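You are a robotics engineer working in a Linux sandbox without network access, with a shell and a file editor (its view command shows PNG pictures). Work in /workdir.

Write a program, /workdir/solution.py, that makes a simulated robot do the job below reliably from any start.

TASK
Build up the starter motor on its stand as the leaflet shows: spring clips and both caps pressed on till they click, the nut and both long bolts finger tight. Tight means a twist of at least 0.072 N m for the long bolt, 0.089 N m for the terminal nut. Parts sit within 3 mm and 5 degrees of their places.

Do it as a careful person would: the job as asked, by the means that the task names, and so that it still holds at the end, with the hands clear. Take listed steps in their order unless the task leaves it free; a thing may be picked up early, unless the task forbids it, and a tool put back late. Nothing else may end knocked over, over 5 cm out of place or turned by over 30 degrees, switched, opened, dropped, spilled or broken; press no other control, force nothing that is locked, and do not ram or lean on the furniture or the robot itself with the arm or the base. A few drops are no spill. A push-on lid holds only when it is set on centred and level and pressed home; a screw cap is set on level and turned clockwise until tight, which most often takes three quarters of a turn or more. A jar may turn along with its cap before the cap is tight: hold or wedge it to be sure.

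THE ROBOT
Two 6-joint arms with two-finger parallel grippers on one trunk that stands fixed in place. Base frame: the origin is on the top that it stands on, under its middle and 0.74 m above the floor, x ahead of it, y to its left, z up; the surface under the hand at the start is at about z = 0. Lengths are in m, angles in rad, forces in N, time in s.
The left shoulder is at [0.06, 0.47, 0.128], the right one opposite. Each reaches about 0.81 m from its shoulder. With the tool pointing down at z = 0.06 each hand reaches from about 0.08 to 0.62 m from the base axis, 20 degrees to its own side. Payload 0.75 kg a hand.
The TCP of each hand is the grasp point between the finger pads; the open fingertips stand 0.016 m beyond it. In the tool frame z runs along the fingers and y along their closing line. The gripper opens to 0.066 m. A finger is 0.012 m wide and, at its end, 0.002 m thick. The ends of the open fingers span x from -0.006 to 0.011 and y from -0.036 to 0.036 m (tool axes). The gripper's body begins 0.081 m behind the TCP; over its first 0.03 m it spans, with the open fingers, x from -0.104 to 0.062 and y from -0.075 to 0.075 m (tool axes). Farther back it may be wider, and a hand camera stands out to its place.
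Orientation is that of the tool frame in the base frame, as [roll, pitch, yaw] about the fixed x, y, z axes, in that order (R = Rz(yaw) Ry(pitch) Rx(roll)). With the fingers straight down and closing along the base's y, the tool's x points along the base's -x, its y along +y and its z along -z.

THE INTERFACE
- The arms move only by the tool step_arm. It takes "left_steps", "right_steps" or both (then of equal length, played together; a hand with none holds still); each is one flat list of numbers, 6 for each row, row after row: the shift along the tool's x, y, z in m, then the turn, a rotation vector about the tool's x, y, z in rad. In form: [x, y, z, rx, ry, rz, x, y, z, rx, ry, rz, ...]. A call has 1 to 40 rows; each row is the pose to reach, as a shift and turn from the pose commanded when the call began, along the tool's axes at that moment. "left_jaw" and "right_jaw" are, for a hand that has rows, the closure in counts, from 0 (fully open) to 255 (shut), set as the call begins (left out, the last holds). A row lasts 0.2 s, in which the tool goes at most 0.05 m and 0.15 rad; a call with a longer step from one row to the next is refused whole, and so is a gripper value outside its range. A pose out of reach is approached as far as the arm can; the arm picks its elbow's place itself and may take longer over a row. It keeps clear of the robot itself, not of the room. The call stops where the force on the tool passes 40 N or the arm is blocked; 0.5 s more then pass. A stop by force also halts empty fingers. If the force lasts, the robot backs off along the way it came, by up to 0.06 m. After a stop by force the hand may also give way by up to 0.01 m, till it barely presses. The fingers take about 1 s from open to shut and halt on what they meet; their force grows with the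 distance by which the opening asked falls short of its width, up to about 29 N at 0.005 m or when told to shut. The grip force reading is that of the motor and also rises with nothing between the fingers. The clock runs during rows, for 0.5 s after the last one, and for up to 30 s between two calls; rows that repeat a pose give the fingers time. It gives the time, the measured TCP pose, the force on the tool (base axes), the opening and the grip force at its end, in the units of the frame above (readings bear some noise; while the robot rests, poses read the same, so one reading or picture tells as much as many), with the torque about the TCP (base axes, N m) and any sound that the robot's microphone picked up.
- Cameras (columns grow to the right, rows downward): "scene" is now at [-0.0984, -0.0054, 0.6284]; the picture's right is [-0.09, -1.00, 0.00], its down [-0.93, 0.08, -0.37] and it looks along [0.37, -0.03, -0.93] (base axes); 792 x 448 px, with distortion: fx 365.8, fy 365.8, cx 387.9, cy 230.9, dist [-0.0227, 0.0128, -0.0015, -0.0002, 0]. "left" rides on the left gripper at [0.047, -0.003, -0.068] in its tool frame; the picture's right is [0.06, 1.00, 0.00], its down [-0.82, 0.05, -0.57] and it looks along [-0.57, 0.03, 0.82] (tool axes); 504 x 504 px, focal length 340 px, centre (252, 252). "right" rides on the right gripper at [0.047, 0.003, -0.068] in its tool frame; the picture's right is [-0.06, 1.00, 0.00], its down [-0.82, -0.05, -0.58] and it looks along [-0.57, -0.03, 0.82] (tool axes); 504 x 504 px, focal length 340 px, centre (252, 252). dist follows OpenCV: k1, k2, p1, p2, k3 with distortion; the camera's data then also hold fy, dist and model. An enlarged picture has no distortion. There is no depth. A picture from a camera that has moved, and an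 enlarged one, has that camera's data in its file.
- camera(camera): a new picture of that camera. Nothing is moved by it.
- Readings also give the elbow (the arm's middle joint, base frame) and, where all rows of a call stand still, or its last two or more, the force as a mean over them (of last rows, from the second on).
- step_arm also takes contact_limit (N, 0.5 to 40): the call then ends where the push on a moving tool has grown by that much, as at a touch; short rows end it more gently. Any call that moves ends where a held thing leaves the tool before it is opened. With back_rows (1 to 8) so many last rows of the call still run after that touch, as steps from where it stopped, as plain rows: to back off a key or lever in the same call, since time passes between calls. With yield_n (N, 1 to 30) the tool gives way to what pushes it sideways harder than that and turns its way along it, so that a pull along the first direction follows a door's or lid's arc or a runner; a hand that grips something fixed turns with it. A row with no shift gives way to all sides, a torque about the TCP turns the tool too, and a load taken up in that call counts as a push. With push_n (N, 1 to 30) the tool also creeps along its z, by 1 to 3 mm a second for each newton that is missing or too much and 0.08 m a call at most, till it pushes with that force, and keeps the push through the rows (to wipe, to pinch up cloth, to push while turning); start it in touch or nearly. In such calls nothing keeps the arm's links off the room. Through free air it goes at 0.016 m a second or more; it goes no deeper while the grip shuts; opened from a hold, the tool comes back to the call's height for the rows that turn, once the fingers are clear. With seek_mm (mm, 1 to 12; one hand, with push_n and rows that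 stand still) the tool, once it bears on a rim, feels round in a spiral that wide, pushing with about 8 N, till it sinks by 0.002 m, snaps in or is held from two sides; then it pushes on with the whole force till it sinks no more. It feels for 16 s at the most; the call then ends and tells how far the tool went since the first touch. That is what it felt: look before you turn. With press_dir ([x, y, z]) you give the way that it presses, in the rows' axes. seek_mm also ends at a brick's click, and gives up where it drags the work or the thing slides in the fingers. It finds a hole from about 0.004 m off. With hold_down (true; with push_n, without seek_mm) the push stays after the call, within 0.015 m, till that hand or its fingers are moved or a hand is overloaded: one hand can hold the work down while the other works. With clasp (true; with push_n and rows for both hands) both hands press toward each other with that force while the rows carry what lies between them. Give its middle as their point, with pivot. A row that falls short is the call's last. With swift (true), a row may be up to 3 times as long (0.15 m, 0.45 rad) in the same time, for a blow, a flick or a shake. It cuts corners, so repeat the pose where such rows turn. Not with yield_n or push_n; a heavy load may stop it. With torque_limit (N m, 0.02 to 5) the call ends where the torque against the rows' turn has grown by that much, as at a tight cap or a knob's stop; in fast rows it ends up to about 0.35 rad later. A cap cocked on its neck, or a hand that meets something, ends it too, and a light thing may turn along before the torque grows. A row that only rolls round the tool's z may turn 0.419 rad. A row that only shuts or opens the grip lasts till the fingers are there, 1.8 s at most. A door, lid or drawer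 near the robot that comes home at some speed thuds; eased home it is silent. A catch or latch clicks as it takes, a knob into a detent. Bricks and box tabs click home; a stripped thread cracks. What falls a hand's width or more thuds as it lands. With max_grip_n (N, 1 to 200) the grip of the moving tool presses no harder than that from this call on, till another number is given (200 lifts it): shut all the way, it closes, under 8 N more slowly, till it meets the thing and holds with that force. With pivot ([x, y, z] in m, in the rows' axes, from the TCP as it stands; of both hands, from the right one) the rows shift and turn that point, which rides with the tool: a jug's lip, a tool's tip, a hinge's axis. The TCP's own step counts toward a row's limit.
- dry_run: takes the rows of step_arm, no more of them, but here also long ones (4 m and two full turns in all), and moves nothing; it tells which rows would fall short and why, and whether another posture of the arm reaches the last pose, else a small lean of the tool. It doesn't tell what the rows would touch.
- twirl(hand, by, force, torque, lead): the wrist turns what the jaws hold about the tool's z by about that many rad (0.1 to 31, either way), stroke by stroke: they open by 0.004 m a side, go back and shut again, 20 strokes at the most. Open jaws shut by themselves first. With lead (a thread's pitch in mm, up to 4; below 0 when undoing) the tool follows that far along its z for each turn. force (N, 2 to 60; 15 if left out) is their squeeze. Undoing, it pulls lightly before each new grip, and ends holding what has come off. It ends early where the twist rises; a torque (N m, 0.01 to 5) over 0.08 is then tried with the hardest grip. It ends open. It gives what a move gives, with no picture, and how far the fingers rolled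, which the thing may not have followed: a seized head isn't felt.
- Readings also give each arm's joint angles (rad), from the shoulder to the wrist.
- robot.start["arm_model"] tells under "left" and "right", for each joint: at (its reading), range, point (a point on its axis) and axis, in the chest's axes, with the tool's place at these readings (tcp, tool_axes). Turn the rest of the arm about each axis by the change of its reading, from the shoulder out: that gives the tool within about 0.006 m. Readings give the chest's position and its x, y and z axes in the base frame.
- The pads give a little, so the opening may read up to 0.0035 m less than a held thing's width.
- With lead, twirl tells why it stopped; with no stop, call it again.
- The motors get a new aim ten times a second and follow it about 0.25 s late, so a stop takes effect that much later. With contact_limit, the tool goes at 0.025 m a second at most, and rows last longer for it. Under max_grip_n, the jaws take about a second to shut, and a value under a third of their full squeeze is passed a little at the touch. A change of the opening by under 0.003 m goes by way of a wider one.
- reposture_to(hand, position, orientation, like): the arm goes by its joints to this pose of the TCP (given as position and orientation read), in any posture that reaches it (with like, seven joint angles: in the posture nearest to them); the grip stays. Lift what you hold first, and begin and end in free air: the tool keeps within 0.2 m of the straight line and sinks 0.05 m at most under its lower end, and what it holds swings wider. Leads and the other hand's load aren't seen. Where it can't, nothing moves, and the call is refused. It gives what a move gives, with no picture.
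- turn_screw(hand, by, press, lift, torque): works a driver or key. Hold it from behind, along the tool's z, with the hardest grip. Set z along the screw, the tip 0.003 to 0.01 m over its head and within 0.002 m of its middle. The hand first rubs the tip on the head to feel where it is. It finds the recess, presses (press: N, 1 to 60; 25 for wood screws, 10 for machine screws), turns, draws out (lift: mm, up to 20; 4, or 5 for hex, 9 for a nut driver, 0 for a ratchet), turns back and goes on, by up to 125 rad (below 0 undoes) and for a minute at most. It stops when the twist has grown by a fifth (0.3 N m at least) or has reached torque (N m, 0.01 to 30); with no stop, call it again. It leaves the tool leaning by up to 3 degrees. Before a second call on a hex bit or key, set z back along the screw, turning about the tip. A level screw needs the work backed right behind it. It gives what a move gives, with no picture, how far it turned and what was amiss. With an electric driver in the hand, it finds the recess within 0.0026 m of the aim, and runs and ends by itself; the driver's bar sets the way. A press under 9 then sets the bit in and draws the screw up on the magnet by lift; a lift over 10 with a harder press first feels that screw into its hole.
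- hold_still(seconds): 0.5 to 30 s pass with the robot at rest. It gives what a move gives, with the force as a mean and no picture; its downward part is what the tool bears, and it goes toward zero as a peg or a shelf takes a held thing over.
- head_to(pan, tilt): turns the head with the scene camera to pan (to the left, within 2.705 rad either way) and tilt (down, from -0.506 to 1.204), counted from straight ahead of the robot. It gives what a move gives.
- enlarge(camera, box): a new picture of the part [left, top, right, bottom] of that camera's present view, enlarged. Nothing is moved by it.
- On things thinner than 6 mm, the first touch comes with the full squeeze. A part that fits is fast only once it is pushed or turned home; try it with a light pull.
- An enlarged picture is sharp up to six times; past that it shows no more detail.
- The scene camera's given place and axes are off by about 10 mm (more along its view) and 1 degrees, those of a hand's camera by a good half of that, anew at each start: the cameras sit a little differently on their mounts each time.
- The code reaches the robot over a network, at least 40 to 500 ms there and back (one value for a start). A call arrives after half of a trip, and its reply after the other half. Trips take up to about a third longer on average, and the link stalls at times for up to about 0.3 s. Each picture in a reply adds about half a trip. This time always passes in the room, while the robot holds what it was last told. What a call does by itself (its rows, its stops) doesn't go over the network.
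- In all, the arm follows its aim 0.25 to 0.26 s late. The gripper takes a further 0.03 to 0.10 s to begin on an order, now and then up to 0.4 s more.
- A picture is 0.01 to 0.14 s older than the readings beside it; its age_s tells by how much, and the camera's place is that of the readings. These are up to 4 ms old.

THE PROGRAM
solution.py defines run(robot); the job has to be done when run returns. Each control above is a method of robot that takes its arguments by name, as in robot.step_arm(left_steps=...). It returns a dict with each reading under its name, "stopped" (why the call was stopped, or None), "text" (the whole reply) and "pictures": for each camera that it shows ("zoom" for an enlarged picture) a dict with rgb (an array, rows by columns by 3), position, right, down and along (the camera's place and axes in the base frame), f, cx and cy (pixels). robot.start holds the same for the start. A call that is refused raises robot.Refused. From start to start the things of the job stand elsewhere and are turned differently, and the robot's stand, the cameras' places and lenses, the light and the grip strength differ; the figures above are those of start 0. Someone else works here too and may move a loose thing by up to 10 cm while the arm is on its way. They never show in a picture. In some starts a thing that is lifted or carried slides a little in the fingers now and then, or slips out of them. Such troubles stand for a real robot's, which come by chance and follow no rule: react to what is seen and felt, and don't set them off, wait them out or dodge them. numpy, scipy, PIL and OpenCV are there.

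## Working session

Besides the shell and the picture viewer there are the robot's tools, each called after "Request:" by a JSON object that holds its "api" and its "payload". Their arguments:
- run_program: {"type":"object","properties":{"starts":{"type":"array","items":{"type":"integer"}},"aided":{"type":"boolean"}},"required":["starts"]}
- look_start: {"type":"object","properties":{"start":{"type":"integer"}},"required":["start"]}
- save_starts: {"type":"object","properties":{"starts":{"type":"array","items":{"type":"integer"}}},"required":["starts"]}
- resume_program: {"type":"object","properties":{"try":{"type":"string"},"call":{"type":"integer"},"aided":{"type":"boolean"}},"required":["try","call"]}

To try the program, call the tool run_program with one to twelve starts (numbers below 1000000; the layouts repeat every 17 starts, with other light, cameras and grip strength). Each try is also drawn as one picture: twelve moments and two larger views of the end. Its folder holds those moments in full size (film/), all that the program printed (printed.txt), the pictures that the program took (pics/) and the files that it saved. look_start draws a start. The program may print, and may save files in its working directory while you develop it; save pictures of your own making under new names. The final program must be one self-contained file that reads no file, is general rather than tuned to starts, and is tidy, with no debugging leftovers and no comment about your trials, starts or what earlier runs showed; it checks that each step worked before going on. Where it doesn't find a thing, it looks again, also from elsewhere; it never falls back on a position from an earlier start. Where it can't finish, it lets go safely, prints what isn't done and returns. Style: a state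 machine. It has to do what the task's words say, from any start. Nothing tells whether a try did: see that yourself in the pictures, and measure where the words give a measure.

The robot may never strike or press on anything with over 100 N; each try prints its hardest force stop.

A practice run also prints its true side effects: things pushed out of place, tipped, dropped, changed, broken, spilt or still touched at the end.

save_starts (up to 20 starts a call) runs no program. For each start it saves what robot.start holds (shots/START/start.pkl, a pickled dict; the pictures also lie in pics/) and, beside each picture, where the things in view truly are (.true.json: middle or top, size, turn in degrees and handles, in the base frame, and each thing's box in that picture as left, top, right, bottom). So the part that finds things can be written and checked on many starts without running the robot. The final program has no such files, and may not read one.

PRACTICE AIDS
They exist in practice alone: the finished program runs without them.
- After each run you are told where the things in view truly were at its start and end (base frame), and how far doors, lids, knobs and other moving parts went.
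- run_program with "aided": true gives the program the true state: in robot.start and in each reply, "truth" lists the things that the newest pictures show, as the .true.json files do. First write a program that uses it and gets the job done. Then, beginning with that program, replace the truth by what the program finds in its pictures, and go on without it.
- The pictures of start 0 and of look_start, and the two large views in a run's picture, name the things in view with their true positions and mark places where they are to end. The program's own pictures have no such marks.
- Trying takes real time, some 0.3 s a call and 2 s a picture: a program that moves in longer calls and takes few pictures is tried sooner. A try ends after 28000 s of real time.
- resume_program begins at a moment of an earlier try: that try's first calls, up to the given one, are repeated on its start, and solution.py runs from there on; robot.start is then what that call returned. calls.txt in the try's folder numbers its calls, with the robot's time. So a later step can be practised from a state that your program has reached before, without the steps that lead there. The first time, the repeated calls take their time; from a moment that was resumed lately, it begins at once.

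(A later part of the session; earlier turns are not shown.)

```bash
cd /workdir && cat src/55_table* src/58_hand*
```

```text
# ---------------------------------------------------------------- what lies where

@dataclass(eq=False)
class Part:
    kind: Kind
    T: np.ndarray


class Table:
    """Keeps track of the stand, of the parts on it and of the loose ones."""

    def __init__(self, robot):
        self.robot, self.room = robot, Room()
        self.stand, self.rack, self.fitted, self.loose = None, None, {}, []
        self.correction, self.eye = np.eye(4), None
        self.clicks = 0             # heard since the last part was fitted, less those that came undone
        self.room.put("table", np.eye(4), [(0, 0, 900, 900, 0, 0)])
        self.room.put("pole", np.eye(4), [(0, 0, 0, 0, 50, 47), (0, 0, 27, 27, 8, 64), (0, 0, 0, 0, 33, 100), (0, 0, 23, 23, 0, 120),
                                          *((0.36 * (150 - z), 0, 0, 0, 23, z) for z in range(150, 600, 30))])
        for side, y in (("left", 470), ("right", -470)):
            self.room.put(side, flat(60, y), [(0, 0, 0, 0, 106, 9), (0, 0, 0, 0, 66, 80), (0, 0, 0, 0, 42, 430), (-120, 0, 40, 40, 15, 80)])

    def put(self, part, T):
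        part.T, kind = T, part.kind
        if tilt_of(T) < 0.6:
            self.room.put(part, flat(*T[:3, 3], yaw_of(T)), kind.blocks)
        else:
            half, top = kind.height / 2 * np.sin(tilt_of(T)), apply(T, kind.outside)[:, 2].max()
            self.room.put(part, kind.ground(T) @ flat(0, 0, 0, np.arctan2(T[1, 2], T[0, 2])), [(0, 0, half, 0, kind.radius, top)])

    def forget(self, part):
        self.room.things.pop(part, None)
        self.loose = [other for other in self.loose if other is not part]

    def base_of(self, step):
        """The fitted part that gives this step's part its place."""
        return next((part for part in self.fitted.values() if part.kind is step.on), None)

    def seat(self, step):
        base = self.base_of(step).T if step.on else self.stand
        return flat(*base[:3, 3], yaw_of(base)) @ flat(*step.seat)

    def screens(self, part, but=None):
        """The things near a part that may hide some of it."""
        things = [(other.kind.shape, other.T) for other in [*self.loose, *self.fitted.values()] if other not in (part, but)]
        things += [(STAND, self.stand), (RACK, self.rack)]
        return [(shape, T, -0.2) for shape, T in things if np.linalg.norm((T - part.T)[:2, 3]) < 130]

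    def motor(self):
        """The stand with all that is fitted to it, as one shape in the stand's frame."""
        shape = Shape()
        shape.add(STAND, np.eye(4))
        for part in self.fitted.values():
            shape.add(part.kind.shape, inv(self.stand) @ part.T)
        return shape

    def overview(self):
        """The whole picture of the head's camera, and enlarged ones of the table's left and right half."""
        views = [View(self.robot.camera(camera="scene")["pictures"]["scene"])]
        for xs, ys in (((-70, 470), (-100, 430)), ((-70, 480), (100, -440))):
            corners = views[0].project([(x, y, 0) for x in xs for y in ys])
            box = np.clip([corners.min(0), corners.max(0)], 0, views[0].size).astype(int)
            views.append(View(self.robot.enlarge(camera="scene", box=box.ravel().tolist())["pictures"]["zoom"]))
        for view in views:
            view.T = self.correction @ view.T
        self.eye = views[0].T[:3, 3]
        return views

    def correct(self, views, T):
        self.correction = T @ self.correction
        for view in views:
            view.T = T @ view.T

    def find_stand(self, views):
        """Finds the stand, and by it and the robot's own feet how the head's camera truly sits."""
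        fits = []
        for at in patches(views[0], (0.61, 0.1, -0.43), 70, 4)[:2]:
            for guess in (flat(at[0] + 10, at[1] + 20, z) for z in (-15, 15)):
                cov = carried(spread(10, 10, 18, 1, 1, 1), inv(guess) @ views[0].T) + spread(18, 18, 0.1, 0.01, 0.01, 4)
                fit = locate(views[1:], STAND, guess, cov, ways=turns(range(-21, 22, 3)))
                fits.append(refine(views[1:], STAND, fit.T, fit.T, cov, reaches=(3, 2, 1.5)))
        fit = max(fits, key=lambda fit: fit.score, default=None)
        if fit is None or fit.score < 0.45:
            raise Trouble("the stand is not to be seen")
        stand = flat(*fit.T[:2, 3], 0, yaw_of(fit.T))
        self.correct(views, stand @ inv(fit.T))
        feet = locate(views[1:], FEET, np.eye(4), spread(12, 12, 1, 0.2, 0.2, 1.2), ways=turns(range(-3, 4)), tries=5)
        if feet.score < 0.3:
            raise Trouble("the robot's feet are not to be seen")
        shift = inv(flat(*feet.T[:2, 3], 0, yaw_of(feet.T)))
        self.correct(views, shift)
        self.stand = shift @ stand
        self.room.put("stand", self.stand, [(0, -20, 70, 95, 0, 10), (-4, 0, 41, 37, 9, 58), (0, 0, 0, 0, 37, 81.5),
                                            (0, 0, 43, 0, 7.5, 81.5), (0, -71.2, 0, 0, 22, 141), (0, -45, 0, 10, 20, 81),
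                                            (*BIG_STUD, 0, 0, 4, 162), (*SMALL_STUD, 0, 0, 4, 151)])

    def find_leaflet(self, view):
        """The leaflet is white and leans back from its lower edge."""
        red, blue, light = view.tint.transpose(2, 0, 1)
        white = ((light > -0.05) & (red > 0.1) & (red < 0.3) & (blue > -0.05)).astype(np.uint8)
        _, labels, stats, middles = cv2.connectedComponentsWithStats(white)
        for n in np.argsort(-stats[1:, cv2.CC_STAT_AREA])[:4] + 1:
            x, y, _ = view.on_level(middles[n], 100)
            if x > 300 and abs(y) < 350:
                columns = np.flatnonzero((labels == n).any(0))
                lowest = len(labels) - 1 - (labels == n)[::-1].argmax(0)[columns]
                slope, row = siegelslopes(lowest, columns)
                along = columns[np.abs(row + slope * columns - lowest) < 2.5]
                a, b = (view.on_level((column, row + slope * column), 0) for column in along[[0, -1]])
                T = flat(*(a + b)[:2] / 2, 0, np.arctan2(b[0] - a[0], a[1] - b[1]))
                half = np.linalg.norm(b - a) / 2 + 5
                self.room.put("leaflet", T, [(0.58 * z + 60, 0, 65, half, 0, z + 10) for z in range(0, 300, 20)])
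                return

    def find_rack(self, view):
        """Finds the wooden rack that holds the armature and the bolts."""
        self.room.things.pop("rack", None)
        fits = [locate([view], RACK, flat(*at[:2]), spread(15, 15, 1, 0.3, 0.3, 8), ways=turns(range(-90, 90, 6)))
                for at in patches(view, (0.4, -0.12, -0.5), 45, 40)[:3]]
        fit = max(fits, key=lambda fit: fit.score, default=None)
        if fit is None or fit.score < 0.25:
            raise Trouble("the rack is not to be seen")
        self.rack = flat(*fit.T[:2, 3], 0, wrap(yaw_of(fit.T), np.pi))
        self.room.put("rack", self.rack, [(0, 0, 32, 75, 0, 54)])

    def find_in_rack(self, view, wanted):
        self.find_rack(view)
        for kind, at, least in RACK_HOLES:
            if kind in wanted:
                hole = self.rack @ flat(*at)
                fit = locate([view], kind.shape, hole, spread(1.5, 1.5, 1, 0.5, 0.5, 10), [(RACK, self.rack, 0)], kind.turns(15), tries=6)
                if fit.score > least:
                    self.add(kind, fit.T, wanted)

    def add(self, kind, T, wanted):
        self.loose.append(Part(kind, T))
        self.put(self.loose[-1], T)
        wanted.remove(kind)

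    def sightings(self, view, kind, count, fallen):
        """Where parts of this kind seem to stand, or to lie, in one view, each with how well it fits."""
        found, lies = [], list(kind.lies(10))[bool(kind.lean):None if fallen else 1]
        places = [at for at in patches(view, kind.tint, kind.radius, kind.radius if fallen else 0.6 * kind.height)[:80]
                  if not self.room.screens(at, view.T[:3, 3])]
        for at in places[:count + 4] if lies else ():
            off = 2 + (max(kind.radius, kind.height / 2) if fallen else kind.radius) / 4
            fits = [locate([view], kind.shape, flat(*at[:2]), spread(off, off, 1, 0.4, 0.4, 10), ways=ways, tries=4) for ways in lies]
            for fit in fits:
                share, tint = silhouette(view, kind.shape, fit.T)
                merit = fit.score + share - 0.4 * np.linalg.norm((tint - kind.tint) / (0.3, 0.2, 1.5))
                if fit.score > 0.35 and share > 0.5 and merit > 0.9:
                    found.append((merit, kind, fit.T if tilt_of(fit.T) > 0.6 else flat(*fit.T[:2, 3], 0, yaw_of(fit.T))))
        return found

    def find_loose(self, views, wanted, fallen):
        """Finds the wanted parts, the large ones first, and strikes them from that list."""
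        for large in (True, False):
            kinds = {kind for kind in wanted if (kind.radius >= 20) == large}
            found = [one for view in views for kind in kinds for one in self.sightings(view, kind, wanted.count(kind), kind is fallen)]
            for merit, kind, T in sorted(found, key=lambda one: -one[0]):
                if kind in wanted and self.room.gap(kind.ground(T)[None, :3, 3] + (0, 0, 3), ("table",)) > 0.3 * kind.radius:
                    self.add(kind, T, wanted)

    def survey(self, wanted, fallen=None):
        """Looks over the table anew for the wanted kinds, one of which may have fallen over. Parts that are hidden now are kept."""
        views, wanted = self.overview(), list(wanted)
        if self.stand is None:
            self.find_stand(views)
        known = self.loose
        for part in known:
            self.forget(part)
        self.find_leaflet(views[0])
        self.find_in_rack(views[2], wanted)
        self.find_loose(views[1:], wanted, fallen)
        for part in known:
            if part.kind in wanted and all(np.linalg.norm((part.T - other.T)[:3, 3]) > 10 for other in self.loose):
                self.add(part.kind, part.T, wanted)
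        return wanted

    def free_places(self, side):
        """Places on one side of the table in plain view of the head, the roomiest first."""
        places = [np.array([x, side * y, 0.0]) for x in range(20, 340, 20) for y in range(140, 340, 20)]
        shown = [at for at in places if not self.room.screens(at + (0, 0, 5), self.eye)]
        return sorted(shown, key=lambda at: 0.03 * np.hypot(at[0] - 150, at[1] - side * 230) - self.room.gap(at[None], ("table",)))


# ---------------------------------------------------------------- one hand, its camera and what it holds

class Hand(Arm):
    """An arm that looks at things and holds a part; hold is that part's pose in the tool frame."""

    def __init__(self, robot, side, table):
        super().__init__(robot, side, table.room)
        self.table, self.sign = table, 1 if side == "left" else -1
        self.part = self.hold = self.gripped = self.span = None
        self.calibrated = False
        self.parking = upright(210, 330 * self.sign, 290, -0.6 * self.sign)

    def take(self, reply):
        heard = "".join(re.findall(r"heard:(.*)", reply["text"]))
        self.table.clicks += heard.count("snap") - heard.count("pop")
        super().take(reply)

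    def park(self):
        if np.linalg.norm(self.miss(self.parking)) > 40:
            self.travel(self.parking, rest=0)

    def facing(self, point, distance, yaw, lean):
        """The tool pose from which the camera sees a point a little above its picture's middle."""
        T = upright(0, 0, 0, yaw, lean)
        T[:3, 3] = point - apply(T @ self.lens, (0, -0.15 * distance, distance))
        return T

    def screens(self):
        """What the hand itself hides from its camera."""
        held = [(self.part.kind.shape, self.tool @ self.hold, 0.8)] if self.part else []
        return [(fingers(self.width), self.tool, 1.2 if self.calibrated else 6)] + held

    def sight(self, view, shape, T, cov, others=(), ways=(np.eye(4),), least=0.3):
        """Finds a thing that is expected at T and learns from it where the camera is. Gives its pose or None."""
        view.T, doubt = self.camera_doubt()
        doubt = carried(doubt + spread(0.4, 0.4, 0.4, 0.15, 0.15, 0.15), inv(T) @ view.T)
        fit = locate([view], shape, T, cov + doubt, self.screens() + list(others), ways)
        log("sight", self, view, shape, fit, self.screens() + list(others))
        if fit.score < least:
            return None
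        expected, before = fit.prior if cov[5, 5] > 0.01 else T, inv(view.T) @ fit.seen
        self.learn_camera(expected @ inv(before), carried(fit.doubt + cov, before))
        view.T = self.camera_doubt()[0]
        return blend(expected, cov, view.T @ before, fit.doubt)

    def sight_motor(self, view, others=()):
        ways = turns((0,) if self.calibrated else (-2.3, 0, 2.3))
        return self.sight(view, self.table.motor(), self.table.stand, spread(*[0.03] * 6), others, ways) is not None

    def sight_loose(self, view, part, fallen):
        """Finds a loose part about where it was last seen; it may also have fallen over, if so told. Gives its pose or None."""
        kind, T, others = part.kind, part.T, self.table.screens(part)
        if fallen:
            off = 2 + kind.height / 5
            fits = [locate([view], kind.shape, kind.ground(T), spread(off, off, 1, 1, 1, 8), self.screens() + others, ways, 5)
                    for ways in list(kind.lies(10))[bool(kind.lean):]]
            log("lies", self, view, kind, fits)
            T = max(fits, key=lambda fit: fit.evidence).T
            if tilt_of(T) > 0.6:
                doubt = carried(spread(2, 2, 0.7, 3, 3, 4), inv(T) @ kind.ground(T))
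                return self.sight(view, kind.shape, T, doubt, others, least=0.42)
            T = flat(*T[:2, 3], 0, yaw_of(T))
        doubt = spread(3, 3, 0.7, 1.5, 1.5, 8) if T[2, 3] > 2 else spread(3, 3, 0.25, 0.1, 0.1, 8)
        return self.sight(view, kind.shape, T, doubt, others, kind.turns(10), least=0.42)

    def sight_fingers(self, view):
        """Learns from the fingers how the camera sits on the hand."""
        view.T = self.lens
        fit = locate([view], fingers(self.width), np.eye(4), carried(spread(5.5, 5.5, 5.5, 0.6, 0.6, 0.6), view.T),
                     ways=[pose(view.T[:3, 2] * depth) for depth in range(-15, 16, 3)], tries=10)
        log("fingers", self, view, fingers(self.width), fit, ())
        if fit.score > 0.72:
            self.learn_mount(inv(fit.seen) @ view.T, carried(fit.doubt, inv(view.T)))
        return fit.score > 0.72

    def sight_held(self, view):
        """Finds the held part between the fingers, where it was gripped or has slid or swung to."""
        view.T, kind = self.mount(), self.part.kind
        pinch = inv(self.gripped) @ pose((kind.across, 0, FINGERTIPS - 2))
        firm, slid = carried(spread(1, 0.7, 1, 0.7, 1, 0.8), pinch), carried(spread(2.5, 0.8, 2.5, 2.5, 6, 2), pinch)
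        swings = [(0, angle, 0) for angle in (-0.3, -0.15, 0.15, 0.3)] + [(angle, 0, 0) for angle in (-0.2, -0.1, 0.1, 0.2) if kind.aside]
        others = [(fingers(self.width), np.eye(4), 0.6), (self.table.motor(), inv(self.tool) @ self.table.stand, 0)]
        fits = [locate([view], kind.shape, self.hold, cov, others) for cov in (firm, slid)]
        fits.append(locate([view], kind.shape, self.gripped, slid, others, [pinch @ pose(turn=turn) @ inv(pinch) for turn in swings]))
        fit = fits[np.argmax([fit.score for fit in fits] - np.array([0, 0.04, 0.08]))]
        log("held", self, view, kind.shape, fit, others[:1])
        if fit.score < 0.3:
            return False
        shift = twist(inv(self.gripped) @ fit.seen)
        odd = shift @ np.linalg.solve(firm + fit.doubt, shift)
        self.carry(self.part, blend(self.gripped, firm if odd < 25 else slid, fit.seen, fit.doubt))
        log("hold", self, odd, inv(self.gripped) @ self.hold)
        return True

    def calibrate(self):
        """Looks at its own fingers, and at the motor from several sides."""
        top = max([81] + [part.T[2, 3] + part.kind.height for part in self.table.fitted.values()])
        middle, seen, fingers_seen = apply(self.table.stand, (0, -15, top - 10)), 0, 0
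        for yaw, lean, distance in ((0, 0.1, 300), (1.5, 0.1, 260), (1.3, -0.35, 260), (-1.0, 0.3, 250), (2.4, 0.1, 240),
                                    (0.6, -0.3, 200), (0.2, -0.1, 170), (1.6, -0.1, 170)):
            goal = self.facing(middle, distance, -self.sign * yaw, lean)
            q = self.reach(goal)
            if (seen < 5 or not fingers_seen) and q is not None and self.gap(q, hand_points(OPEN)) > 12:
                self.travel(goal, OPEN)
                view = self.picture()
                if fingers_seen < 2:
                    fingers_seen += self.sight_fingers(view)
                seen += self.sight_motor(view)
        if seen < 3 or not fingers_seen:
            raise Trouble(f"the {self.side} hand's camera does not show the stand and the fingers")
        self.calibrated = True

    def carry(self, part, hold=None):
        """Notes what the hand holds, and how."""
        self.part, self.hold = part, hold
        self.load = apply(hold, part.kind.outside) if part else np.zeros((0, 3))
        self.weight, self.foot = (part.kind.weight, hold[:3, 3]) if part else (0.0, np.array([0, 0, FINGERTIPS]))

    def shut_on(self, kind, span):
        self.span = span
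        self.relax(jaw=0)
        log("grasped", self, self.width)
        if not self.holds:
            raise Trouble(f"the fingers missed the {kind.name}")

    @property
    def holds(self):
        """Whether the fingers are as far apart as what they were shut on is wide."""
        return max(self.span[0] - 4.5, 0.4) < self.width < self.span[1] + 3

    def check_held(self, view=None):
        if not self.holds or view and not self.sight_held(view):
            raise Trouble(f"the {self.part.kind.name} is no longer in the hand")

    def clearance(self, goal, opening, without=()):
        """The room that the hand has at a pose and on its way down to it."""
        ways = [self.reach(flat(0, 0, rise) @ goal) for rise in (0, 15, 35)]
        if any(q is None for q in ways):
            return -np.inf
        room = min(self.gap(q, hand_points(opening), ("table", *without)) for q in ways)
        return min(room, apply(goal, BODY_CORNERS)[:, 2].min()) - 0.3 * abs(ways[0][5])

    def allowed(self, goal):
        """Whether the robot's own guard lets the hand down to this pose."""
        return not self.objections([self.reach(flat(0, 0, rise) @ goal) for rise in (35, 0)])

    def lower(self, goal, push=None):
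        """Goes down to a pose, the last of it slowly and without turning back."""
        for rise, pace in ((12, 12), (5, 4)):
            if self.tool[2, 3] > goal[2, 3] + rise + 3:
                self.move(flat(0, 0, rise) @ goal, pace=pace)
        self.move(goal, pace=3, push=push)
        log("lowered", self, self.miss(goal))

    def let_go(self, spare, push=0.0):
        """Eases its push to so many N and opens the fingers by so much."""
        if self.part:
            self.relax(push=push)
            self.table.put(self.part, self.tool @ self.hold)
            self.carry(None)
        self.relax(self.width + spare, push)

    @property
    def twist_felt(self):
        """The torque against a clockwise turn, less the wrist's own friction."""
        return self.reply[self.side + "_wrist_torque"][2] - 0.04

    def roll_range(self, q):
        """The widest range of the wrist's angle in which the hand keeps clear of the robot."""
        angles = np.linspace(-2.7, 2.7, 28)
        barred = angles[self.objections([np.r_[q[:5], angle] for angle in angles])]
        bounds = np.r_[-3.3, barred, 3.3]
        widest = np.diff(bounds).argmax()
        return bounds[widest] + 0.35, bounds[widest + 1] - 0.35
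```

```bash
cd /workdir && cat src/60_job*
```

```text
# ---------------------------------------------------------------- the job

class Job:
    """A state machine: each state is a method that does one thing, checks it and names the next state."""

    ATTEMPTS = 12

    def __init__(self, robot):
        self.robot, self.table = robot, Table(robot)
        self.hands = {side: Hand(robot, side, self.table) for side in ("left", "right")}
        self.todo, self.failures = list(STEPS), 0
        self.hand = self.hands["left"]
        self.part = self.grip = self.hole = self.turn = self.level = self.aim = self.misses = None

    @property
    def step(self):
        return self.todo[0]

    @property
    def spent(self):
        return self.failures > self.ATTEMPTS

    @property
    def clicked(self):
        return self.table.clicks > 0

    @property
    def proud(self):
        """How far above its seat the part should stand for now."""
        return 0 if self.step.click and self.clicked else self.step.proud

    def run(self, state):
        while state:
            checkpoint(self, state)
            try:
                state = state()
            except (Trouble, self.robot.Refused, np.linalg.LinAlgError) as trouble:
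                log("trouble", self, trouble)
                print(f"Trouble: {trouble}.")
                self.failures += 1
                state = None if self.failures > self.ATTEMPTS + 2 else self.recover
        print("Not done: " + ", ".join(step.kind.name for step in self.todo) if self.todo else "The motor is built up.")

    # ------------------------------------------------------------ finding and taking a part

    def prepare(self):
        self.robot.head_to(pan=0, tilt=1.2)
        self.table.room.put("unseen", np.eye(4), [(200, 0, 300, 450, 0, 200)])
        for hand in self.hands.values():
            hand.regain_command()
            hand.park()
        del self.table.room.things["unseen"]
        return self.survey

    def survey(self):
        for hand in self.hands.values():
            hand.park()
        missing = self.table.survey([step.kind for step in self.todo], self.step.kind if self.failures else None)
        log("survey", self, missing)
        return self.choose

    def use(self, hand):
        """Makes this hand the working one, with the other one out of its way."""
        if self.hand is not hand:
            self.hand.park()
        self.hand = hand
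        if not hand.calibrated:
            hand.calibrate()

    def choose(self):
        """Takes the part for the next step, and the hand on its side."""
        if not self.todo:
            return self.finish
        parts = [part for part in self.table.loose if part.kind is self.step.kind]
        if not parts:
            raise Trouble(f"the {self.step.kind.name} is not to be seen")
        self.part = max(parts, key=lambda part: self.table.room.gap(part.T[None, :3, 3] + (0, 0, 10), (part, "table")))
        self.use(self.hands["left" if self.part.T[1, 3] > 0 else "right"])
        return self.plan

    def best_turn(self, hand, hold):
        """How well, and turned which way, the hand can set the part on its seat if it holds it so."""
        step, seat, ranked = self.step, self.table.seat(self.step), []
        for turn in np.radians(range(0, 360, step.kind.period if step.kind.period >= 180 else 30)):
            goal = seat @ flat(0, 0, 0, turn) @ inv(hold)
            facing = np.arctan2(-goal[1, 0], -goal[0, 0]) - yaw_of(self.table.stand)
            off = min([abs(wrap(facing - aim)) for aim in np.radians(step.aims)], default=0)
            q = hand.reach(flat(0, 0, step.entry + 15) @ goal) if off < 0.6 else None
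            if q is not None and q[2] > 0.4:
                room = hand.gap(q, hand_points(OPEN / 2), [*self.table.fitted.values(), "stand"])
                ranked.append((min(room, 15) / 5 - 5 * off - abs(q[5]) - abs(q[3]), turn))
        return max(ranked, default=None)

    def best_grip(self, awkward):
        """The grip that leaves the hand most room at the part and, if it can be had, serves at the seat."""
        hand, part, best = self.hand, self.part, None
        grips = part.kind.grips(part.T, awkward)
        for grip in grips:
            room = hand.clearance(part.T @ grip.T, grip.opening, (part,))
            grip.merit += min(room, 8 + room / 10) - 6 * (not grip.final)
        for grip in sorted(grips, key=lambda grip: -grip.merit)[:120 if awkward else 30]:
            if grip.merit <= (best.merit if best else -40):
                break
            if grip.final and self.best_turn(hand, inv(grip.T)) is None:
                grip.final, grip.merit = False, grip.merit - (np.inf if part.kind.lean else 6)
            if grip.merit > (best.merit if best else -40) and hand.allowed(part.T @ grip.T):
                best = grip
        return best

    def plan(self):
        """Settles on a grip: a handy one if it has room, or else an awkward one or one of the other hand."""
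        first = self.hand
        other, = (hand for hand in self.hands.values() if hand is not first)
        plans = []
        for hand, awkward in ((first, False), (first, True), (other, False))[:3 if abs(self.part.T[1, 3]) < 150 else 2]:
            if all(grip.merit < -3 for _, grip in plans):
                self.use(hand)
                plans += [(hand, grip) for grip in [self.best_grip(awkward)] if grip]
        if not plans:
            self.table.forget(self.part)
            raise Trouble(f"the {self.part.kind.name} is out of reach")
        hand, self.grip = max(plans, key=lambda plan: plan[1].merit)
        log("grips", self, self.grip.merit, hand.side, np.degrees(np.pi - tilt_of(self.part.T @ self.grip.T)), self.grip.opening, self.grip.final)
        self.use(hand)
        return self.approach

    def approach(self):
        """Goes over the part and finds it with the hand's camera; plans anew where it stands otherwise than thought."""
        hand, part, kind = self.hand, self.part, self.part.kind
        before, standing = part.T, tilt_of(part.T) < 0.6
        hand.travel(flat(0, 0, max(40, standing * (kind.height - kind.tips + 10))) @ part.T @ self.grip.T, self.grip.opening)
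        on_table = apply(part.T, kind.outside)[:, 2].min() < 2.5
        seen = hand.sight_loose(hand.picture(), part, bool(self.failures and kind.rests and on_table))
        if seen is None:
            self.table.forget(part)
            raise Trouble(f"the {kind.name} is not where it was")
        self.table.put(part, kind.like(seen, before))
        log("part", self, before, part.T)
        change = twist(inv(before) @ part.T)
        if np.linalg.norm(change[:3]) < 6 and np.linalg.norm(change[3:]) < 0.25:
            return self.grasp
        self.failures += 0.5
        return self.finish if self.spent else self.plan

    def grasp(self):
        hand, part, grip = self.hand, self.part, self.grip
        hand.lower(part.T @ grip.T, push=0)
        hand.shut_on(part.kind, grip.span)
        hand.gripped = inv(hand.tool) @ part.T
        hand.gripped[1, 3] = inv(grip.T)[1, 3]
        hand.carry(part, hand.gripped)
        self.table.forget(part)
        standing = tilt_of(part.T) < 0.6
        if part.kind.lean and part.T[2, 3] < 10:
            self.hole = part.T[:3, 3] if standing else None
        hand.rise(self.step.entry + 10 if standing and part.T[2, 3] > 10 else 65 if part.kind.lean else 30)
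        hand.check_held(grip.final and hand.picture())
        if grip.final:
            return self.bring
        self.failures += 1
        return self.set_down

    def landings(self):
        """Tool poses that set the held part down at a free place, those with most room now and for the next grip first."""
        hand, kind = self.hand, self.part.kind
        if kind.lean and self.hole is not None:
            places, U = [self.hole], inv(hand.hold)
        else:
            places, U = self.table.free_places(hand.sign)[:10], kind.landing(hand.hold)[1]
        following = U @ hand.hold @ max(kind.grips(U @ hand.hold, False), key=lambda grip: grip.merit).T
        spots = [flat(*at) @ turn for at in places for turn in turns(range(0, 360, 30))]
        rooms = [min(hand.clearance(spot @ T, hand.span[1] + 10) for T in (U, following)) for spot in spots]
        return [spots[i] @ U for i in np.argsort(rooms)[::-1][:20] if rooms[i] > -np.inf]

    def set_down(self):
        """Sets the held part down, as nearly upright as it goes, where it can be taken anew."""
        hand, part, kind = self.hand, self.part, self.part.kind
        goal = next((goal for goal in self.landings() if hand.allowed(goal)), None)
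        if goal is None:
            raise Trouble(f"there is no place for the {kind.name}")
        log("landing", self, goal[:3, 3], np.degrees(np.pi - tilt_of(goal)), np.degrees(tilt_of(goal @ hand.hold)))
        hand.travel(flat(0, 0, 65 if kind.lean else 20) @ goal)
        hand.check_held()
        hand.lower(flat(0, 0, 2) @ goal)
        hand.move(flat(0, 0, -1) @ goal, pace=3, push=2)
        T = hand.tool @ hand.hold
        hand.let_go(10)
        self.table.put(part, T if tilt_of(T) > 0.6 else flat(*T[:2, 3], 4 * bool(kind.lean), yaw_of(T)))
        self.table.loose.append(part)
        hand.rise(max(35, kind.height - kind.tips + 10))
        return self.finish if self.spent else self.plan

    # ------------------------------------------------------------ fitting it

    def goal(self, rise=0.0):
        """The tool pose that has the held part so far over its seat."""
        return flat(*self.aim, rise) @ self.table.seat(self.step) @ flat(0, 0, 0, self.turn) @ inv(self.hand.hold)

    def height(self):
        """How far over its seat the held part is."""
        return -self.hand.miss(self.goal())[2]

    def bring(self):
        """Carries the part over its seat, turned the way that suits the hand best."""
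        best = self.best_turn(self.hand, self.hand.hold)
        if best is None:
            raise Trouble(f"the place of the {self.step.kind.name} is out of reach")
        self.turn, self.level, self.misses, self.aim = best[1], self.step.entry, [], np.zeros(2)
        self.hand.travel(self.goal(self.level + 8))
        self.table.clicks = min(self.table.clicks, 0)
        return self.align

    def align(self):
        """Lines the part up with its seat by what the camera shows of both."""
        hand, base = self.hand, self.table.base_of(self.step)
        for _ in range(3):
            view = hand.picture()
            hand.check_held(view)
            hand.sight_motor(view)
            if base:
                seen = hand.sight(view, base.kind.shape, base.T, spread(0.3, 0.3, 0.1, 0.1, 0.1, 0.4), self.table.screens(base))
                if seen is not None:
                    self.table.put(base, flat(*seen[:2, 3], base.T[2, 3], yaw_of(seen)))
            goal = self.goal(self.level + 4)
            off, turn = hand.miss(goal), rotvec(goal @ inv(hand.tool))
            log("align", self, off, np.degrees(turn))
            if np.hypot(*off[:2]) < 2.5 and abs(off[2]) < 6 and np.linalg.norm(turn) < 0.035:
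                break
            hand.move(goal, pace=4)
        return self.insert

    def insert(self):
        """Lowers the part by stages, and stops where it does not follow."""
        hand, step = self.hand, self.step
        above, first = self.goal(self.level + 2), max(self.level - 4.5, step.proud)
        hand.move(above, pace=3)
        hand.settle(above)
        log("entry", self, hand.miss(above))
        for rise in np.linspace(first, step.proud, int((first - step.proud) / 7 + 1.9)):
            last = rise <= step.proud
            hand.move(self.goal(rise), pace=3.5, push=0)
            log("stage", self, rise, hand.miss(self.goal(rise)))
            if (1.2 if last else 2.8) < self.height() - rise < 6.5:
                hand.move(self.goal(rise), pace=3, push=3)
                log("pushed", self, rise, hand.miss(self.goal(rise)))
            if self.height() > rise + (step.drop if last else 2.8):
                return self.back_off
        if not hand.holds:
            raise Trouble(f"the {step.kind.name} is no longer in the hand")
        return self.press if step.click else self.release

    def back_off(self):
        """The part bears on a rim: lifts it off, and aims where the opening most likely is."""
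        hand, step = self.hand, self.step
        self.misses.append(self.aim - hand.miss(self.goal())[:2])
        if len(self.misses) > 7:
            raise Trouble(f"the {step.kind.name} does not go in")
        self.level = self.height() if self.height() < step.entry - 10 else max(self.height(), step.entry)
        places = np.mgrid[-2:2.1:0.2, -2:2.1:0.2].reshape(2, -1).T
        chance = np.exp(-0.5 * (places ** 2).sum(1) / 0.7 ** 2)
        for miss in self.misses:
            chance *= 1 - 0.8 * np.exp(-0.5 * ((places - miss) ** 2).sum(1) / 0.5 ** 2)
        self.aim = places[chance.argmax()]
        log("missed", self, self.misses[-1], self.height(), self.aim)
        hand.move(self.goal(self.level + 4), pace=3)
        return self.align

    def bear_down(self, forces):
        for force in forces:
            if not self.clicked:
                self.hand.move(flat(0, 0, -1) @ self.hand.tool, pace=3, push=force)
                log("pressed", self, force, self.hand.tool[:3, 3], self.hand.width, self.table.clicks)

    def press(self):
        """Presses the part home, ever harder, till it clicks."""
        self.bear_down((5, 8, 11, 14))
        if not self.clicked:
            self.hand.relax()
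            self.hand.check_held(self.hand.picture())
            log("unclicked", self, self.height())
            if self.height() > self.step.proud + 2:
                return self.back_off
        return self.release

    def release(self):
        """Lets go; a part that has clicked is kept pressed meanwhile, or the hand would pull it off again."""
        kind = self.part.kind
        self.hand.let_go(10, 4 if self.clicked else 0)
        self.hand.rise(max(35, kind.height - kind.tips + 10))
        return self.verify

    def poke(self):
        """Presses with the shut fingertips on a part that has not clicked, then on its fellows, one of which may have come undone."""
        hand, kind = self.hand, self.step.kind
        facing = np.arctan2(-hand.tool[1, 0], -hand.tool[0, 0])
        for step in [self.step] + [step for step in self.table.fitted if step.kind is kind]:
            if not self.clicked:
                yaw = np.radians(step.aims[0]) + yaw_of(self.table.stand) if step.aims else facing
                goal = upright(*apply(self.table.seat(step), (0, 0, kind.height + step.proud)), yaw) @ pose((-4, 0, -FINGERTIPS))
                hand.travel(flat(0, 0, 12) @ goal, 0)
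                hand.sight_motor(hand.picture())
                hand.lower(flat(0, 0, 1) @ goal)
                hand.move(flat(0, 0, -step.proud) @ goal, pace=2, push=2)
                self.bear_down((5, 8, 11, 14, 18))
                hand.move(flat(0, 0, 22) @ goal, pace=8)
        if not self.clicked:
            raise Trouble(f"the {kind.name} does not click")
        return self.inspect

    def offset(self, T):
        """How far a pose of the part lies beside its place and above it, and its lean and turn in degrees."""
        step = self.step
        U = inv(self.table.seat(step)) @ T
        turn = wrap(yaw_of(U), np.radians(step.kind.period)) if step.kind.period >= 180 else 0
        return np.hypot(*U[:2, 3]), U[2, 3], np.degrees(tilt_of(U)), np.degrees(abs(turn))

    def accept(self, seen):
        """If the part is seen in its place, notes it there and names the next state."""
        step, seat = self.step, self.table.seat(self.step)
        aside, above, lean, turn = self.offset(seen)
        unclicked = step.click and not self.clicked
        if aside < 2.5 and -3.5 < above < 2.8 + self.proud and max(lean, turn) < (12 if unclicked else 4.5):
            self.table.forget(self.part)
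            self.table.put(self.part, flat(*(seat[:2, 3] + np.clip((seen - seat)[:2, 3], -1.2, 1.2)), seat[2, 3], yaw_of(seen)))
            return self.poke if unclicked else self.tighten if step.torque else self.book
        return None

    def verify(self):
        """Looks whether the part has stayed where the hand left it, and whether that is its place."""
        hand, part, step = self.hand, self.part, self.step
        view = hand.picture()
        hand.sight_motor(view, [(part.kind.shape, part.T, 1.5)])
        expected = flat(*self.table.seat(step)[:3, 3] + (0, 0, self.proud), yaw_of(part.T))
        seen = hand.sight(view, part.kind.shape, expected, spread(0.6, 0.6, 2.5, 1, 1, 2), self.table.screens(part), least=0.4)
        log("verify", self, self.table.seat(step), part.T, seen)
        return seen is not None and self.accept(seen) or self.inspect

    def tighten(self):
        """Screws the part down, stroke by stroke, with the hand on its axis."""
        hand, part, step, kind = self.hand, self.part, self.step, self.step.kind
        goals = [part.T @ upright(0, 0, step.proud + kind.tips + FINGERTIPS + 1, turn) for turn in np.radians(HEXAGON)]
        ways = [(q, goal) for goal in goals if (q := hand.reach(goal)) is not None]
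        if not ways:
            raise Trouble(f"the {kind.name} is out of reach")
        first, last = hand.roll_range(ways[0][0])
        log("range", self, first, last)
        q, goal = min(ways, key=lambda way: (way[0][5] < first, way[0][5]))
        hand.travel(flat(0, 0, 25) @ goal, kind.width + 9)
        hand.lower(goal)
        rolled, tight = 0.0, False
        while not tight:
            if rolled > 60:
                raise Trouble(f"the {kind.name} does not get tight")
            aim = flat(0, 0, -min(step.proud, rolled * step.pitch / 2 / np.pi)) @ goal @ flat(0, 0, 0, hand.q[5] - q[5])
            if np.linalg.norm(hand.miss(aim)) > 1.6:
                hand.move(aim, pace=3)
            hand.shut_on(kind, (kind.width, kind.width))
            if rolled == 0:
                hand.move(hand.tool, push=2)
            start = hand.q[5]
            tight = not hand.roll(last - start, 0.27, torque_limit=0.11) and self.wrench()
            rolled += max(hand.q[5] - start, 0.5)
            log("rolled", self, rolled, hand.miss(goal), hand.twist_felt * 100)
            hand.let_go(10)
            if not tight:
                hand.roll(-np.floor((hand.q[5] - first) / (np.pi / 3)) * np.pi / 3, 0.41)
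        hand.rise(30)
        return self.check_tight

    def wrench(self):
        """Turns on by small steps; tells whether the twist rose well over what counts as tight."""
        hand, most = self.hand, 0.0
        for _ in range(10):
            hand.roll(0.02, 0.02)
            most = max(most, hand.twist_felt)
            log("twisted", self, 100 * hand.twist_felt, hand.width)
            if most > self.step.torque + 0.07:
                break
        return most > self.step.torque + 0.035

    def check_tight(self):
        """A part that is tight has gone all the way down its thread."""
        hand, part = self.hand, self.part
        view = hand.picture()
        hand.sight_motor(view, [(part.kind.shape, part.T, 1.5)])
        seen = hand.sight(view, part.kind.shape, part.T, spread(0.4, 0.4, 2.5, 0.5, 0.5, 8), self.table.screens(part), part.kind.turns(10))
        log("verify", self, self.table.seat(self.step), part.T, seen)
        if seen is None or self.offset(seen)[1] > 3:
            raise Trouble(f"the {part.kind.name} is not screwed down")
        self.table.put(part, flat(*part.T[:3, 3], yaw_of(seen)))
        return self.book

    def book(self):
        self.table.fitted[self.todo.pop(0)] = self.part
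        self.part, self.failures, self.table.clicks = None, 0, 0
        return self.choose

    def finish(self):
        for hand in self.hands.values():
            hand.park()

    # ------------------------------------------------------------ after trouble

    def recover(self):
        """Gets the hand clear, and takes the step up again from a state that fits."""
        hand, spent = self.hand, self.spent
        if self.table.stand is None or not self.todo:
            return None if spent else self.prepare
        at_motor = np.linalg.norm((hand.tool - self.table.stand)[:2, 3]) < 110
        if hand.part and hand.holds:
            hand.rise(np.clip(self.step.entry + 10 - self.height(), 10, 150) if at_motor and self.misses is not None else 20)
            anew = not self.grip.final or self.failures % 2 == 0 and not hand.part.kind.lean
            return self.set_down if spent or anew else self.bring
        hand.carry(None)
        if self.part not in self.table.loose:
            self.table.forget(self.part)
        hand.picture()
        hand.let_go(12)
        hand.rise(50)
        hand.picture()
        return self.finish if spent else self.inspect if at_motor and self.part else self.survey

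    def inspect(self):
        """Looks at the seat from two sides. A part that sits askew there is taken again."""
        hand, part, step = self.hand, self.part, self.step
        seat, views = self.table.seat(step), []
        inward = np.radians(step.aims[0]) + yaw_of(self.table.stand) if step.aims else -hand.sign * 1.2
        for turn in (0.6, -0.6, 0, 1.3, -1.3):
            goal = hand.facing(apply(seat, (0, 0, part.kind.height)), 150, inward + turn, -0.15)
            q = hand.reach(goal)
            if len(views) < 2 and q is not None and hand.gap(q, hand_points(OPEN)) > 8:
                hand.travel(goal, OPEN)
                views.append(hand.picture())
                hand.sight_motor(views[-1])
        others = self.table.screens(Part(part.kind, seat), part)
        fits = [locate(views, part.kind.shape, seat @ flat(0, 0, rise), doubt, others, part.kind.turns(15), tries=5)
                for rise, doubt in ((self.proud, spread(0.8, 0.8, 3, 1.5, 1.5, 5)), (min(step.entry, 8), spread(3, 3, 5, 10, 10, 8)))
                if views]
        for fit in fits:
            log("inspected", self, fit.score, fit.count, inv(seat) @ fit.T)
        fit = max(fits, key=lambda fit: fit.score - 0.05 * (fit is not fits[0]), default=None)
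        if fit is None or fit.score < 0.4:
            self.table.forget(part)
            return self.survey
        self.table.put(part, fit.T)
        stuck = step.click and not self.clicked and self.failures % 3 >= 2
        return not stuck and self.accept(fit.T) or self.plan
```

```bash
cd /workdir && ls -lt /tmp/*.py | head -20; ls tools runs; cat tools/mk.py tools/sub.py tools/fakes.sh
```

```text
-rw-r--r-- 1 agent agent 1498 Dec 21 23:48 /tmp/x_g.py
-rw-r--r-- 1 agent agent 3000 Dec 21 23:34 /tmp/x_tip.py
-rw-r--r-- 1 agent agent 1117 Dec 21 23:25 /tmp/t1.py
-rw-r--r-- 1 agent agent 1399 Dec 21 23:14 /tmp/x.py
-rw-r--r-- 1 agent agent 1388 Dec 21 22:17 /tmp/g.py
-rw-r--r-- 1 agent agent  582 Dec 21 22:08 /tmp/g2.py
-rw-r--r-- 1 agent agent  450 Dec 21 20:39 /tmp/t.py
-rw-r--r-- 1 agent agent 5977 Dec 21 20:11 /tmp/shape_new.py
-rw-r--r-- 1 agent agent  697 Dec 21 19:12 /tmp/pp.py
runs:
002_start0
003_start0
004_start0
005_start0
006_start0
007_start0
008_start0
009_start0
010_start0
011_start1
011_start11
011_start13
011_start2
011_start3
011_start5
011_start7
011_start9
012_start0
013_start0
014_start0
015_start0
015_start1
015_start2
015_start3
016_start1
017_start1
018_start1
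019_start1
020_start17
020_start21
020_start23
020_start25
021_start17
022_start12
022_start13
022_start16
022a_start1
023_start12
024_start2

tools:
ba.py
build.sh
calls.py
ck.py
data.py
dev.py
dev0.py
dim_armature.pkl
dim_bolt.pkl
dim_brush.pkl
dim_cap.pkl
dim_clip.pkl
dim_collar.pkl
dim_cover.pkl
dim_holder.pkl
dim_housing.pkl
dim_nut.pkl
dim_pinion.pkl
dim_plate.pkl
dim_rack.pkl
dim_red.pkl
fake.py
fakes.sh
fitpart.py
kin.py
lagfit.py
lib.py
mk.py
models.py
mont.py
n.sh
parts.py
pp.py
rec.py
rows.py
servo.py
show.py
sub.py
surv.py
"""mk.py [--stop N] [--resume rundir call] [--extra file]: development build"""
import sys,glob,pickle,base64
a=sys.argv[1:]; src=''.join(open(f).read() for f in sorted(glob.glob('/workdir/src/[1-6]*.py')))+open('/workdir/tools/dev.py').read()
if '--stop' in a: src+=f"STOP=lambda job,state: len(STEPS)-len(job.todo)>={a[a.index('--stop')+1]}\n"
if '--resume' in a:
    d,n=a[a.index('--resume')+1:][:2]; d=glob.glob(f'/workdir/runs/{d}*')[0]; ck=pickle.load(open(d+'/ck.pkl','rb')); st,k,b=ck[int(n)]
    src+=f"RESUME=({n},{st!r},{base64.b64encode(b)!r})\n"; print(d,n,st,k)
if '--extra' in a: src+=open(a[a.index('--extra')+1]).read()
open('/workdir/solution.py','w').write(src)
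def sub(f,a,b,n=1):
    f=f if '/' in f else __import__('glob').glob(f'/workdir/src/{f}*')[0]
    s=open(f).read(); assert s.count(a)>=1,(f,a); assert n==0 or s.count(a)==1,('many',f,a); open(f,'w').write(s.replace(a,b))
#!/bin/bash
cd /workdir; printf "%s\n" "$@" | xargs -P2 -I{} sh -c 'python tools/fake.py {} > /tmp/f{}.txt 2>&1'
for n in "$@"; do echo "$n: $(tail -n 2 /tmp/f$n.txt | paste -sd' ')"; grep -h "CHOOSE\|grips\|trouble" /tmp/fake$n/note.txt | cut -c1-100 | paste -sd' ' | sed 's/[0-9]* \[/\n[/g' | grep -v "grips 1[23]\.[0-9] [a-z]* [0-9.]* [0-9.]* True $" | grep grips\\\|trouble; done
```

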